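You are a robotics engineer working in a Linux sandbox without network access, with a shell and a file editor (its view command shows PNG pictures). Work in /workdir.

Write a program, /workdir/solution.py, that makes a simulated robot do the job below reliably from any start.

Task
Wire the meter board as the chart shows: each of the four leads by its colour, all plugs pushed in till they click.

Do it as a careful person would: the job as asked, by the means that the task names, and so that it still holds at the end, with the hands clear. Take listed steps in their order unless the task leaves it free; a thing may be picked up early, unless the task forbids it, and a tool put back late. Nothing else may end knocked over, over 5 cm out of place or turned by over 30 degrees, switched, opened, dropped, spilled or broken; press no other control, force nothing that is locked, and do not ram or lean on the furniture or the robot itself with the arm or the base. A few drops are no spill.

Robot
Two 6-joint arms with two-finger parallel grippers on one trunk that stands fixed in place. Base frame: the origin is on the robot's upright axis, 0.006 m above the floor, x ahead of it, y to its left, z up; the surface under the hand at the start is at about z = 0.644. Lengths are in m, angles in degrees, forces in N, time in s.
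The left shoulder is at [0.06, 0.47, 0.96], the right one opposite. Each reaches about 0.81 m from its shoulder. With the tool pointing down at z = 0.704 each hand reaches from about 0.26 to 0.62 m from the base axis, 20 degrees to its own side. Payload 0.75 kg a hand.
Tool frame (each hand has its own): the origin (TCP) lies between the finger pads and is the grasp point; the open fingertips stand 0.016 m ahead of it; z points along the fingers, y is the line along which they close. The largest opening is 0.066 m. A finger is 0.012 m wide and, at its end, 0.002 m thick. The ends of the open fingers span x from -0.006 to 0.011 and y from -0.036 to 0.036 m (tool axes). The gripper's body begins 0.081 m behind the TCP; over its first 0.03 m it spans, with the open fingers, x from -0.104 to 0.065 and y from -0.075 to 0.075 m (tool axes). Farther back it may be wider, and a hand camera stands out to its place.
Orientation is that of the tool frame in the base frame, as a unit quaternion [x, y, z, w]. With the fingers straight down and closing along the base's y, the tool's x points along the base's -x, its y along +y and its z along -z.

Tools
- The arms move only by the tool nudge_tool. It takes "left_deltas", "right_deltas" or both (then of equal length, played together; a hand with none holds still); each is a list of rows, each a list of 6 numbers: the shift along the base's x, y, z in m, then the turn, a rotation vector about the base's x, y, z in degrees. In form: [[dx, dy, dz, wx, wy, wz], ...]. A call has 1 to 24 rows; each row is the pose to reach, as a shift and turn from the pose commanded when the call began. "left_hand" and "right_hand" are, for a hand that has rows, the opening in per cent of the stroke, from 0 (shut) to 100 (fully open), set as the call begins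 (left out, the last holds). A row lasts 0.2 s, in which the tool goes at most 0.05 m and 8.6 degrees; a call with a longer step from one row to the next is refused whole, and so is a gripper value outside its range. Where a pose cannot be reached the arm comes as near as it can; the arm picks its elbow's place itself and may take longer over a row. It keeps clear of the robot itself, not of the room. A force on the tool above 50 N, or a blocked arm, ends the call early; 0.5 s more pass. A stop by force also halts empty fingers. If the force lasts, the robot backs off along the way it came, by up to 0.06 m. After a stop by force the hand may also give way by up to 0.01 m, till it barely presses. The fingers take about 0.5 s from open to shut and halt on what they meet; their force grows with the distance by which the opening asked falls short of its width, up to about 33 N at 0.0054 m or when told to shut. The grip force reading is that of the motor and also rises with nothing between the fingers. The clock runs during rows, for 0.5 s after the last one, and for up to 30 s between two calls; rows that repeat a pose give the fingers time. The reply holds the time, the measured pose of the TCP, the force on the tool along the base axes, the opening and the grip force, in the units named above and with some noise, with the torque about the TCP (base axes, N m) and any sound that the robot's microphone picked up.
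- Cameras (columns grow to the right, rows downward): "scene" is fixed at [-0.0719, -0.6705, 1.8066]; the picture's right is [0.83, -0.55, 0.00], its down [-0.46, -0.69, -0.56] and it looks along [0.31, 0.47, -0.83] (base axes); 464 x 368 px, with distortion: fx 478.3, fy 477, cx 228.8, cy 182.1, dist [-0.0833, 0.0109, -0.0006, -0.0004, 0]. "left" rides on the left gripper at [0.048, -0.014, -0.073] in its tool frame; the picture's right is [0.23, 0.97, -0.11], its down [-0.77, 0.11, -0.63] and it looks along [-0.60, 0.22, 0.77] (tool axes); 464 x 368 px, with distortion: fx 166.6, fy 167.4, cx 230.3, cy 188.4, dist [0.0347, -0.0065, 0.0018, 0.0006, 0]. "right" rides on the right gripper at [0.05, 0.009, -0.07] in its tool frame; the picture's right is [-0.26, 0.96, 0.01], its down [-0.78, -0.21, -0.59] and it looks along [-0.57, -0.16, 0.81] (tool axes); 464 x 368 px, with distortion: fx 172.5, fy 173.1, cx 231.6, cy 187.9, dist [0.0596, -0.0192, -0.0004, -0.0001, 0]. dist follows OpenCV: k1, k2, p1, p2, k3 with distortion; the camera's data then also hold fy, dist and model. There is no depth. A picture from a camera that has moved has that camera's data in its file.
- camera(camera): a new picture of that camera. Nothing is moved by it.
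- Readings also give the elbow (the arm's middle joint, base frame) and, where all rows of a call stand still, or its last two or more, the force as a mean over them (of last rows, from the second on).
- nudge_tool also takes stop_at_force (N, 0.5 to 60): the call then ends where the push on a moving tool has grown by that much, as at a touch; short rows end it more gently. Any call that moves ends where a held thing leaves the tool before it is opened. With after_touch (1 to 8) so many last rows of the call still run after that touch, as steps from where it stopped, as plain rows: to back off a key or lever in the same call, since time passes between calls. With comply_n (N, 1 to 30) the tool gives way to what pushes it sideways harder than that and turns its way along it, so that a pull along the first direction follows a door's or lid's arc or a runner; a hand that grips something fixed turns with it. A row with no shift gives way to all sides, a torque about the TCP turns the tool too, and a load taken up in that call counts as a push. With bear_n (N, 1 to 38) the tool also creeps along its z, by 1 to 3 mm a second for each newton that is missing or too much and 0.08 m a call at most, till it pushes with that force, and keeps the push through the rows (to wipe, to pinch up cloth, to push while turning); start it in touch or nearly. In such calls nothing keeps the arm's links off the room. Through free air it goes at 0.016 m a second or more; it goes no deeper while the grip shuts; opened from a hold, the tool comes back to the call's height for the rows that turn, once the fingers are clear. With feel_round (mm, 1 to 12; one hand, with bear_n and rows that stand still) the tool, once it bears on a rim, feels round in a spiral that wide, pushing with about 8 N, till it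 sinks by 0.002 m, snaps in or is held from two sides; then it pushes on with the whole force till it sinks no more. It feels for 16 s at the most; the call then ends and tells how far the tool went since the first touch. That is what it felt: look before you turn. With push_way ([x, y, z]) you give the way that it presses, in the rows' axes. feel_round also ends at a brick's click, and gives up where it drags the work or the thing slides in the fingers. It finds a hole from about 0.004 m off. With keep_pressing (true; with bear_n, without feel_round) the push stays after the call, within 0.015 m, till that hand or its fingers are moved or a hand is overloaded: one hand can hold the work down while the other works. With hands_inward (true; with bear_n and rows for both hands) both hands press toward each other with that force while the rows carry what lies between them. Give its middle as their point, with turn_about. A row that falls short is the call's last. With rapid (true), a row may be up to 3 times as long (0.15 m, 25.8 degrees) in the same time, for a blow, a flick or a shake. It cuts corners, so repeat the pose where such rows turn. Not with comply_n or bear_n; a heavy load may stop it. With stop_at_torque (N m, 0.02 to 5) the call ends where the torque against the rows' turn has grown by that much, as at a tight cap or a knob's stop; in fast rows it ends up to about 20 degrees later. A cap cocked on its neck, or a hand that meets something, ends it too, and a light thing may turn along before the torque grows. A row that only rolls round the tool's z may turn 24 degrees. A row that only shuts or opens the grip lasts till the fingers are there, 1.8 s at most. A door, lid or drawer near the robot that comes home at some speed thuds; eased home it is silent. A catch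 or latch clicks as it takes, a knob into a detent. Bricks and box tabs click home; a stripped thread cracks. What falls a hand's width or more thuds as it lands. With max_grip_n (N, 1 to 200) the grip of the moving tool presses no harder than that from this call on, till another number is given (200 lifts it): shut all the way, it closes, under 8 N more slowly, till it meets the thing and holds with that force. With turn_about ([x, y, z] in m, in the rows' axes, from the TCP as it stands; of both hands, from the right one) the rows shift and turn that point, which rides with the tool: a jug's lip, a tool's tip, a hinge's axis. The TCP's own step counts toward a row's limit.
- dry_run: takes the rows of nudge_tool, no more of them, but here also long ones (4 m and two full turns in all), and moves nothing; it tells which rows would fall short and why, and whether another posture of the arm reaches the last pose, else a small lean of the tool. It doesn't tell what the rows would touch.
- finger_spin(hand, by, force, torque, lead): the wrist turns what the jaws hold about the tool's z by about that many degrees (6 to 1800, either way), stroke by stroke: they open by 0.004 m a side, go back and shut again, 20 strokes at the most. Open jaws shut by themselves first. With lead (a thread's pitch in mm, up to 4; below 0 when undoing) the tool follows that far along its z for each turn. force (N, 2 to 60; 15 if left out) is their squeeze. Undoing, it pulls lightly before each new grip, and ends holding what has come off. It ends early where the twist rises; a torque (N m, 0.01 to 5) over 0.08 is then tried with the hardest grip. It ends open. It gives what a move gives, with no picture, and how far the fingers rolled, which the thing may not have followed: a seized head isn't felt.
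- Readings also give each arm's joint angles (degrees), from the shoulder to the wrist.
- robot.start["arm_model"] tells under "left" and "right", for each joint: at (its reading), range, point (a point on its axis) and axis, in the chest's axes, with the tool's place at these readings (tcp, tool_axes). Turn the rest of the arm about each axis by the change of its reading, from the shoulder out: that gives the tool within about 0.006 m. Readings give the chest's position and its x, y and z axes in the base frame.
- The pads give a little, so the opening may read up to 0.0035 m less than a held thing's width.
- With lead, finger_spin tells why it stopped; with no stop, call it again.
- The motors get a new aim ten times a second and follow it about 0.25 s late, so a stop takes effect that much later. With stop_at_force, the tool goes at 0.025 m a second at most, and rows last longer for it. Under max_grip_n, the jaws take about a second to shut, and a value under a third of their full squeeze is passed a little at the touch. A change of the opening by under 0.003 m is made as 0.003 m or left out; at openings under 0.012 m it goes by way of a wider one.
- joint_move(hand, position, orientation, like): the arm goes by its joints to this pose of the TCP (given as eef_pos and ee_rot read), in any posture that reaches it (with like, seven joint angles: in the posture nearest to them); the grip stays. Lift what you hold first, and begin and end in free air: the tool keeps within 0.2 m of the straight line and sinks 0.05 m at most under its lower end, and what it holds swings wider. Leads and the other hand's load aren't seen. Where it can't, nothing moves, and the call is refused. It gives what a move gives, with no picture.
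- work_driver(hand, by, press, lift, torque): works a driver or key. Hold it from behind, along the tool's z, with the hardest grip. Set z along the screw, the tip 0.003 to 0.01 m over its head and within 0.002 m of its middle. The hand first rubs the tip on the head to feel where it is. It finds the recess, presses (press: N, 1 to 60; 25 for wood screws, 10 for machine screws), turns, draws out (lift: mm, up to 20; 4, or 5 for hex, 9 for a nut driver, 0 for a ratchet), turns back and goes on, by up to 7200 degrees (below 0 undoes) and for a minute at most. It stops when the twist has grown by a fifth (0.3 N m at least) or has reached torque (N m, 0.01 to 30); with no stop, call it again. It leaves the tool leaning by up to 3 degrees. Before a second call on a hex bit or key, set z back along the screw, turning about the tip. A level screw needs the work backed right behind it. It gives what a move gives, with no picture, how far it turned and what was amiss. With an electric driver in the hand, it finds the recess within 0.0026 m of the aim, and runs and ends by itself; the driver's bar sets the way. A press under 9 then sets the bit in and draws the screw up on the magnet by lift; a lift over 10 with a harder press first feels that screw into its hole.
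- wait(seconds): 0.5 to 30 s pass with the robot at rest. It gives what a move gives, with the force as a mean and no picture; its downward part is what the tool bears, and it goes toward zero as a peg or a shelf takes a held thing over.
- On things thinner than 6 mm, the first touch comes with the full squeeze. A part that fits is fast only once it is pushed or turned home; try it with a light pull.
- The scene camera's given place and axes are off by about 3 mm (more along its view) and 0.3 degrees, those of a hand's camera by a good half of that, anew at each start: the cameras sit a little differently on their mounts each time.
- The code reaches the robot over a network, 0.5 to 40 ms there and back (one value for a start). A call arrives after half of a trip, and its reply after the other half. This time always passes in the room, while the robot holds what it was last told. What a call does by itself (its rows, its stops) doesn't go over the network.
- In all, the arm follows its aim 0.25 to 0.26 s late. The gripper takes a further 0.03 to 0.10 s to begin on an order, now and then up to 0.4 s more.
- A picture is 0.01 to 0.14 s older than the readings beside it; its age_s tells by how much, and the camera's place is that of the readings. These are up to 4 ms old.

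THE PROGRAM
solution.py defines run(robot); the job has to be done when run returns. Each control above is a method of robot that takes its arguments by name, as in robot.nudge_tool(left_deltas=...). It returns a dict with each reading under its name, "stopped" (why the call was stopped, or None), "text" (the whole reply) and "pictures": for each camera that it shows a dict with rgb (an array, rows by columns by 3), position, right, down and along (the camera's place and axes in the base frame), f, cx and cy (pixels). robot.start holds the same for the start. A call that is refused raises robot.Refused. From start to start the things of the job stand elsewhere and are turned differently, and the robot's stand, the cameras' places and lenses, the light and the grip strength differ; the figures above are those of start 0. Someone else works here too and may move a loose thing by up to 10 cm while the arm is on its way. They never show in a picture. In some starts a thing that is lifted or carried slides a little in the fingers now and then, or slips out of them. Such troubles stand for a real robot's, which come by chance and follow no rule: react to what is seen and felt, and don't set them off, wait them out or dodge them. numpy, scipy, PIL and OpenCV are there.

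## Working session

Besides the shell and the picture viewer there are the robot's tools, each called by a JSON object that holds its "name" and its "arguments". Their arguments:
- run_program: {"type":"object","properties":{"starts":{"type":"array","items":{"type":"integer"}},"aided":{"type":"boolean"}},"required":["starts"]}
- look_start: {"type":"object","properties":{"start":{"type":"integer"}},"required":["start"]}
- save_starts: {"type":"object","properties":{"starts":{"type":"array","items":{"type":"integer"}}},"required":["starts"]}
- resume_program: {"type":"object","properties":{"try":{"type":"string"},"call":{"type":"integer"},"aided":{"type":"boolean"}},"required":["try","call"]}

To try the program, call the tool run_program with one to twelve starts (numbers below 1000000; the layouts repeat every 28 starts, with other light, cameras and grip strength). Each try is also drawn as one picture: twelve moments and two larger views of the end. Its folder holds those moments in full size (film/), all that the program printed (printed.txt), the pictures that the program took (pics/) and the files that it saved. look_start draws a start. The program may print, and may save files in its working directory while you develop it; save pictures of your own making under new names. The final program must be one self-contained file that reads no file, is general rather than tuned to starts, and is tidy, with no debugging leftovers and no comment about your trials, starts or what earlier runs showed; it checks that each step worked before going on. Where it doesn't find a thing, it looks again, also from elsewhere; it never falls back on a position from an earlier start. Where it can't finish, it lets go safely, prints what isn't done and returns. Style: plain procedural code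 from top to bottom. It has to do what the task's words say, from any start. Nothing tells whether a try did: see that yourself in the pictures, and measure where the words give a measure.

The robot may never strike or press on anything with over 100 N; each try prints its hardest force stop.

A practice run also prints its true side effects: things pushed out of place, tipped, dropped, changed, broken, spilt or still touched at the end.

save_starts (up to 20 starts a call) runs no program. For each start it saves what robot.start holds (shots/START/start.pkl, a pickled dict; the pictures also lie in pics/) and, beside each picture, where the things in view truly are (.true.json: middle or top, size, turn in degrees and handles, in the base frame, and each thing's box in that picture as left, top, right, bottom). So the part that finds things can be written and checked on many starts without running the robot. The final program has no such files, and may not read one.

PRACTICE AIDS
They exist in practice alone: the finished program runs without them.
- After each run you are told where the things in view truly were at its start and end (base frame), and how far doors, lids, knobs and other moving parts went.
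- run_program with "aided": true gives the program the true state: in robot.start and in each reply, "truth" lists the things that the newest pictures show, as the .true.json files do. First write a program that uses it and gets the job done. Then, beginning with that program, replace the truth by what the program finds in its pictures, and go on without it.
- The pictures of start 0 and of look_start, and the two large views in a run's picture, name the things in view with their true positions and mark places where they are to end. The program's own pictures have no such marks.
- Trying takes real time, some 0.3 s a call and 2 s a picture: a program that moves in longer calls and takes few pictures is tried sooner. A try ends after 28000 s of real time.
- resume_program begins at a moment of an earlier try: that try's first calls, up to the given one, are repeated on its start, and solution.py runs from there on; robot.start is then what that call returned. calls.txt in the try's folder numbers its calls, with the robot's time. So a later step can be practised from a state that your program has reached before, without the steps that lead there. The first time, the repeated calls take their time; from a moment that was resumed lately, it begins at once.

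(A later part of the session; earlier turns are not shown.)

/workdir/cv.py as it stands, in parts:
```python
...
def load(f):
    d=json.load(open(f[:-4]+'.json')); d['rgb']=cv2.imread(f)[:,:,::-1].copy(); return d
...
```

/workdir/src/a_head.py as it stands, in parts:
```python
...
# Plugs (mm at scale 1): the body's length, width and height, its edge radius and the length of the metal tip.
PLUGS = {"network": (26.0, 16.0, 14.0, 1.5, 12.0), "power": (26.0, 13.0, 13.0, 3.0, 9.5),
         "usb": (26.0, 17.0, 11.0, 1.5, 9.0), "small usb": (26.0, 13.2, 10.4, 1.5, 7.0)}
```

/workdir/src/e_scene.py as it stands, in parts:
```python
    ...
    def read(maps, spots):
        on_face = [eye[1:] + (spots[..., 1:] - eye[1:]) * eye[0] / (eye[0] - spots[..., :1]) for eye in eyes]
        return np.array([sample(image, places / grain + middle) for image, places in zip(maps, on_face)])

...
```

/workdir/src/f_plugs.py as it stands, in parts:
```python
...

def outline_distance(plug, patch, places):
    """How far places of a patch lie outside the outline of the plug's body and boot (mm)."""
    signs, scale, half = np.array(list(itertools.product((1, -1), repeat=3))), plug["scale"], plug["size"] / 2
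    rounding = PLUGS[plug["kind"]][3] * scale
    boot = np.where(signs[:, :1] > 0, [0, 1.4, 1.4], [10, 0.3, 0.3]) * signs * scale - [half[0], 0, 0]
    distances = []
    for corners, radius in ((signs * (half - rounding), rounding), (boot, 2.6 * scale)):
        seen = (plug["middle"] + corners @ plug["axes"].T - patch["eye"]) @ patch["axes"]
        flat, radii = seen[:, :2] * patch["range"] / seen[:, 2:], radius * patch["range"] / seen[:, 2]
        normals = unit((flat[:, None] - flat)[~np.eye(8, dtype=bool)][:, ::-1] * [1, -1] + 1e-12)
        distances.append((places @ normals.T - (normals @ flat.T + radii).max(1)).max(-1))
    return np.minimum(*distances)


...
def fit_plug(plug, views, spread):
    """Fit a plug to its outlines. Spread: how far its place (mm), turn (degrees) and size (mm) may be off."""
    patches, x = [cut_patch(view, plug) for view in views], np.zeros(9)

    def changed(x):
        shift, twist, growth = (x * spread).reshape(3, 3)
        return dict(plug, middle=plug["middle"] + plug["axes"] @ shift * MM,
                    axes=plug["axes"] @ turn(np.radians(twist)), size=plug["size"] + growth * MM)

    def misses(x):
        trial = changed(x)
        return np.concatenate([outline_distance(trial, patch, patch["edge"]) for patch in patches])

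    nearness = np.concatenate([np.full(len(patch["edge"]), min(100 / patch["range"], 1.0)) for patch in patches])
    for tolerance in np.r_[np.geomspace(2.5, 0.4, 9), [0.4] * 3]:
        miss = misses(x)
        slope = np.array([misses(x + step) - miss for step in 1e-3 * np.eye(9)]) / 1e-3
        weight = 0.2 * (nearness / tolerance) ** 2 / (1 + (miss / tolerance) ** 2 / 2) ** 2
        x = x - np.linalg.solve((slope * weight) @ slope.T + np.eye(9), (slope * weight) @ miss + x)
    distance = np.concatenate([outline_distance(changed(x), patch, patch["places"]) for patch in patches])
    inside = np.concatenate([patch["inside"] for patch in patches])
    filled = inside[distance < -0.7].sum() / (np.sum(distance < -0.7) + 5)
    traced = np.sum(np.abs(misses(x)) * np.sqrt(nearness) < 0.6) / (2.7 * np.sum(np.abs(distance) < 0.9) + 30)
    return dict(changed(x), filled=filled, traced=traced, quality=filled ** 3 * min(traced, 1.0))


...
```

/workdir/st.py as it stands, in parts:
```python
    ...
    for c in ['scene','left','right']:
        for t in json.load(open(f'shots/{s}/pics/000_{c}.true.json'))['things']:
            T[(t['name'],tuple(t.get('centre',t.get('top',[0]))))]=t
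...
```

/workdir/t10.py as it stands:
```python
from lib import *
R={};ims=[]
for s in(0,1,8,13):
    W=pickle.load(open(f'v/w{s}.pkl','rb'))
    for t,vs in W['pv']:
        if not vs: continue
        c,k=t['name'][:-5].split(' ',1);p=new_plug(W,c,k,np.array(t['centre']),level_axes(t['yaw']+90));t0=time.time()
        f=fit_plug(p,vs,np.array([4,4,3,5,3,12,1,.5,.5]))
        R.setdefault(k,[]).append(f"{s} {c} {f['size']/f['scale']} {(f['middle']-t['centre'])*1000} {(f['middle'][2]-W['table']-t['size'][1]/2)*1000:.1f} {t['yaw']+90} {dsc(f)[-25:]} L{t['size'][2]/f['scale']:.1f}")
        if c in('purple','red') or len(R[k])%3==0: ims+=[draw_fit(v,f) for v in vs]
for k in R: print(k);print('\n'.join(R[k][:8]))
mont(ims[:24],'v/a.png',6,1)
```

View /workdir/v/a.png

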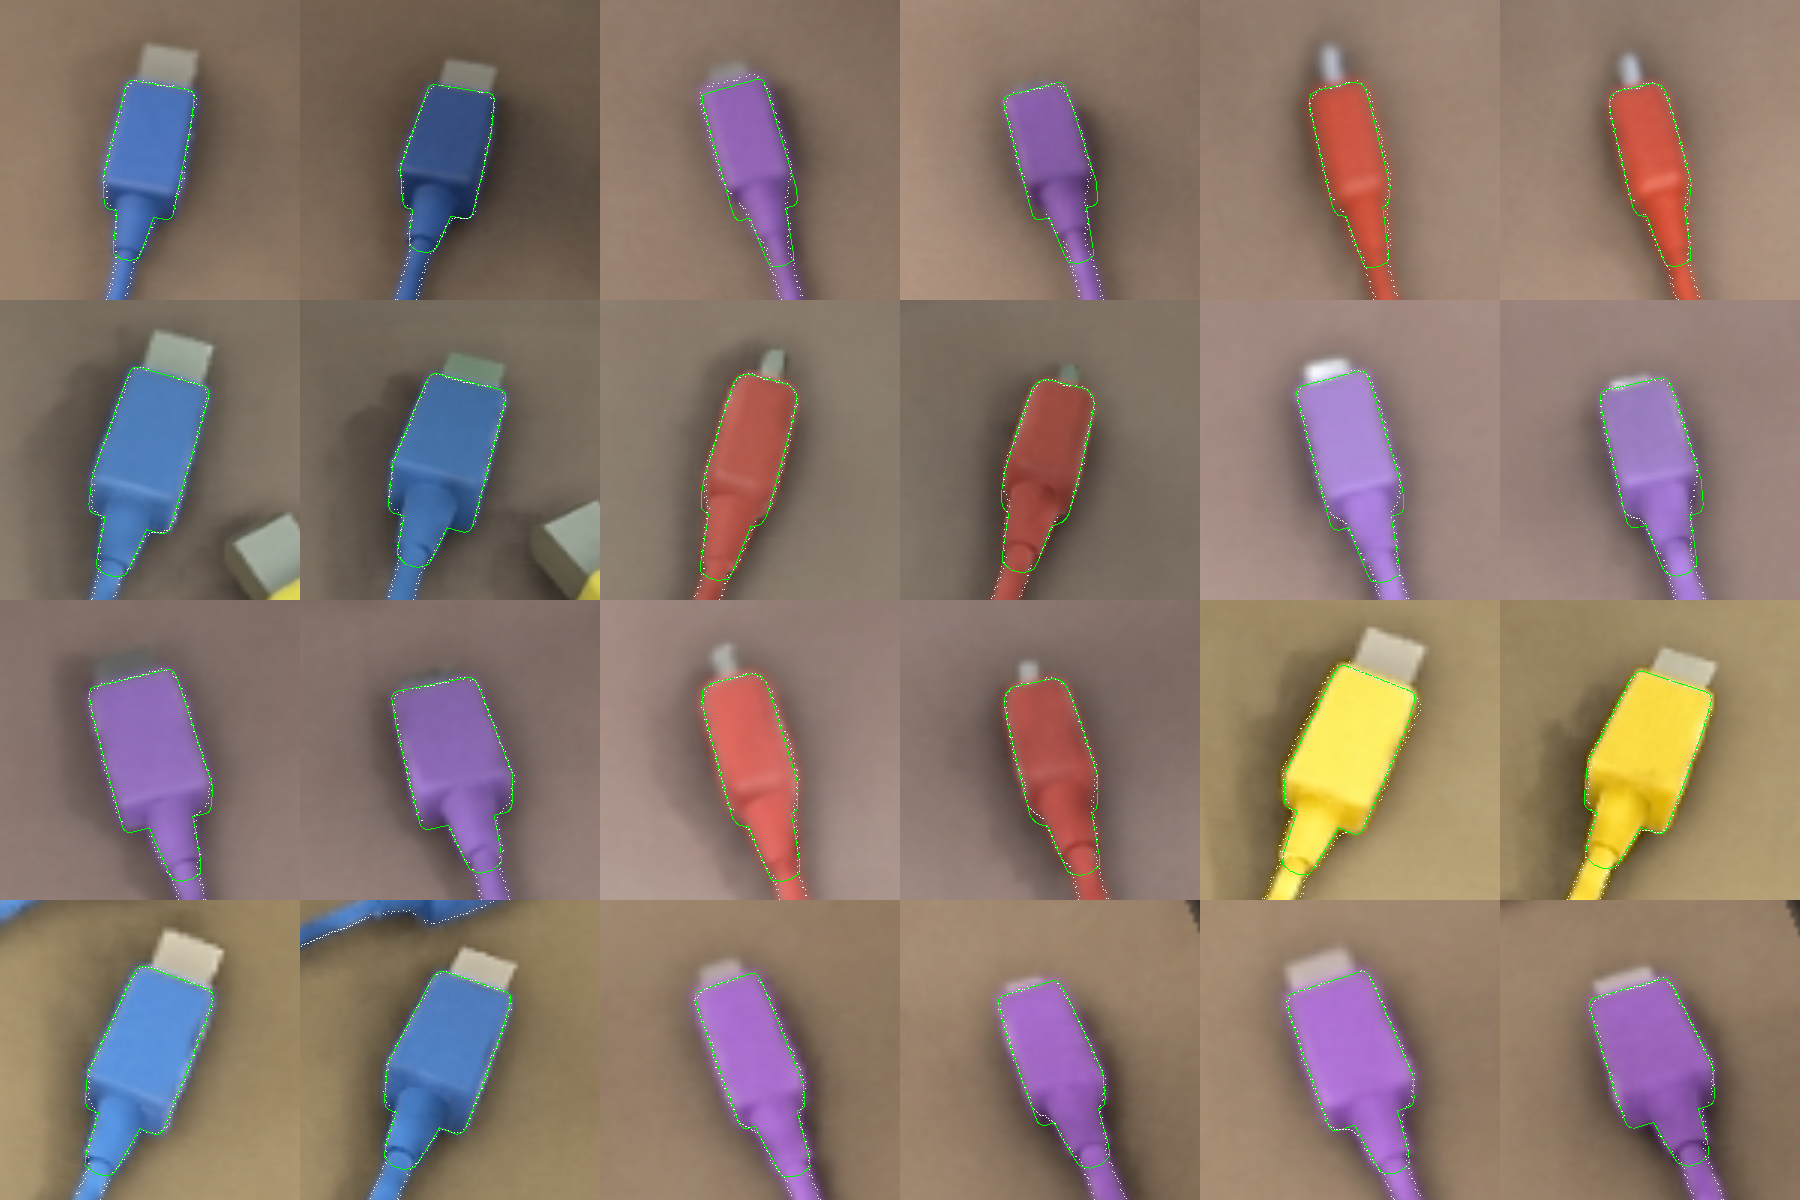

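```bash
cd /workdir && python3 - <<'EOF'
s=open('src/f_plugs.py').read()
s=s.replace('''def outline_distance(plug, patch, places):''','''def in_patch(plug, patch, points):
    """Where points given in a plug's axes appear in a patch, and the patch's mm for each metre there."""
    seen = (plug["middle"] + points @ plug["axes"].T - patch["eye"]) @ patch["axes"]
    return seen[..., :2] * patch["range"] / seen[..., 2:], patch["range"] / seen[..., 2]


def outline_distance(plug, patch, places):''')
s=s.replace('''        seen = (plug["middle"] + corners @ plug["axes"].T - patch["eye"]) @ patch["axes"]
        flat, radii = seen[:, :2] * patch["range"] / seen[:, 2:], radius * patch["range"] / seen[:, 2]
''','''        flat, zoom = in_patch(plug, patch, corners)
''').replace("flat.T + radii)","flat.T + radius * zoom)")
s=s.replace('''        weight = 0.2 * (nearness / tolerance) ** 2 /''','''        cable = np.array([-plug["size"][0] / 2 - 15 * plug["scale"], 0, 0])
        off_cable = np.concatenate([np.linalg.norm(patch["edge"] - in_patch(changed(x), patch, cable)[0], axis=1) > 6
                                    for patch in patches])
        weight = 0.2 * off_cable * (nearness / tolerance) ** 2 /''')
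open('src/f_plugs.py','w').write(s)
s=open('src/a_head.py').read()
s=s.replace('(26.0, 13.2, 10.4, 1.5, 7.0)','(24.0, 13.0, 10.0, 1.5, 7.0)').replace('(26.0, 16.0, 14.0, 1.5, 12.0)','(26.0, 15.7, 13.8, 1.5, 12.8)').replace('(26.0, 13.0, 13.0, 3.0, 9.5)','(26.0, 12.7, 12.8, 3.0, 9.4)').replace('(26.0, 17.0, 11.0, 1.5, 9.0)','(26.0, 16.8, 10.8, 1.5, 9.0)')
open('src/a_head.py','w').write(s)
import json,numpy as np
o=[]
for s in range(28):
    T={}
    for c in ['scene','left','right']:
        for t in json.load(open(f'shots/{s}/pics/000_{c}.true.json'))['things']:
            if 'plug' in t['name']: T[t['name'].split(' ',1)[1]]=np.array(t['size'])
    if 'small usb plug' in T: o.append(tuple(np.round(T['small usb plug']/T['network plug'][2]*51,1).tolist()))
print(sorted(o,key=lambda x:x[2]))
EOF
python3 t10.py | grep -A5 -E "^(small|power|net)"
```

```text
[(13.5, 10.4, 40.6), (15.2, 11.9, 41.2), (14.9, 11.7, 41.4), (14.4, 11.5, 41.4), (13.8, 10.6, 41.4), (14.6, 11.4, 41.6), (13.0, 10.2, 41.7), (14.1, 10.9, 42.3), (13.0, 9.8, 42.3), (14.9, 11.7, 42.5), (12.8, 9.8, 43.2), (13.5, 10.6, 43.3), (14.2, 11.3, 43.4), (13.0, 10.9, 43.4), (13.5, 10.6, 44.3), (14.1, 10.9, 44.5), (13.5, 10.6, 45.2), (13.0, 10.2, 45.4), (13.8, 10.6, 45.7), (13.5, 10.4, 45.8), (13.5, 10.4, 45.8), (14.4, 11.5, 46.2), (14.9, 11.7, 46.8), (13.5, 10.4, 46.8), (12.8, 10.6, 46.8), (13.0, 10.2, 47.3), (14.1, 11.9, 47.7), (14.4, 11.5, 48.1)]
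network
0 yellow [25.76 15.54 13.81] [ 0.73  3.24 -1.1 ] -3.1 3.0 9.9] y3 t1 r2 f0.99 q0.94 L50.9
0 yellow [26.07 15.45 13.68] [ 0.72  2.62 -0.56] -2.6 23.0 4] y23 t-0 r2 f0.99 q0.93 L50.9
0 blue [26.08 15.02 13.72] [ 1.14  2.76 -0.22] -2.2 23.0 8] y24 t-1 r0 f0.99 q0.95 L50.9
0 blue [25.73 15.08 13.73] [1.23 2.76 0.76] -1.2 7.0 1.8] y7 t1 r1 f0.99 q0.94 L50.9
1 yellow [26.17 15.69 13.63] [ 2.4  -1.41  1.11] -0.5 8.0 .1] y7 t1 r-2 f1.00 q0.93 L51.1
--
small usb
0 purple [25.03 13.76 10.13] [4.74 3.5  1.48] -0.0 43.0 .5] y43 t0 r5 f0.99 q0.88 L42.2
1 purple [24.84 13.47 10.1 ] [ 3.05 -3.29  0.62] -1.0 -53.0 6] y-53 t1 r3 f0.99 q0.90 L41.8
8 purple [25.46 12.7   9.96] [ 1.47 -0.2   0.97] 0.4 51.0  ] y51 t2 r-0 f1.00 q0.89 L45.4
13 purple [26.02 13.36 10.21] [2.37 3.37 1.84] 1.0 4.0 6.8] y4 t1 r4 f0.99 q0.93 L45.6
power
0 red [26.1  12.6  12.74] [2.15 2.32 0.58] -1.9 -60.0 ] y-60 t-0 r2 f0.99 q0.94 L47.6
1 red [25.94 12.33 12.55] [ 2.04 -2.76  2.4 ] 0.3 39.0 4] y39 t-1 r0 f0.99 q0.92 L47.4
1 red [25.98 12.42 12.58] [ 2.96 -0.56  1.24] -0.9 13.0 .2] y13 t1 r0 f0.99 q0.92 L47.4
8 red [25.59 12.4  12.44] [-0.49 -1.17  1.05] 1.0 -29.0 ] y-29 t0 r-0 f0.99 q0.89 L47.2
13 red [25.95 12.41 12.64] [2.74 3.49 0.07] -0.7 -11.0 1] y-10 t1 r1 f0.99 q0.90 L47.7
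```

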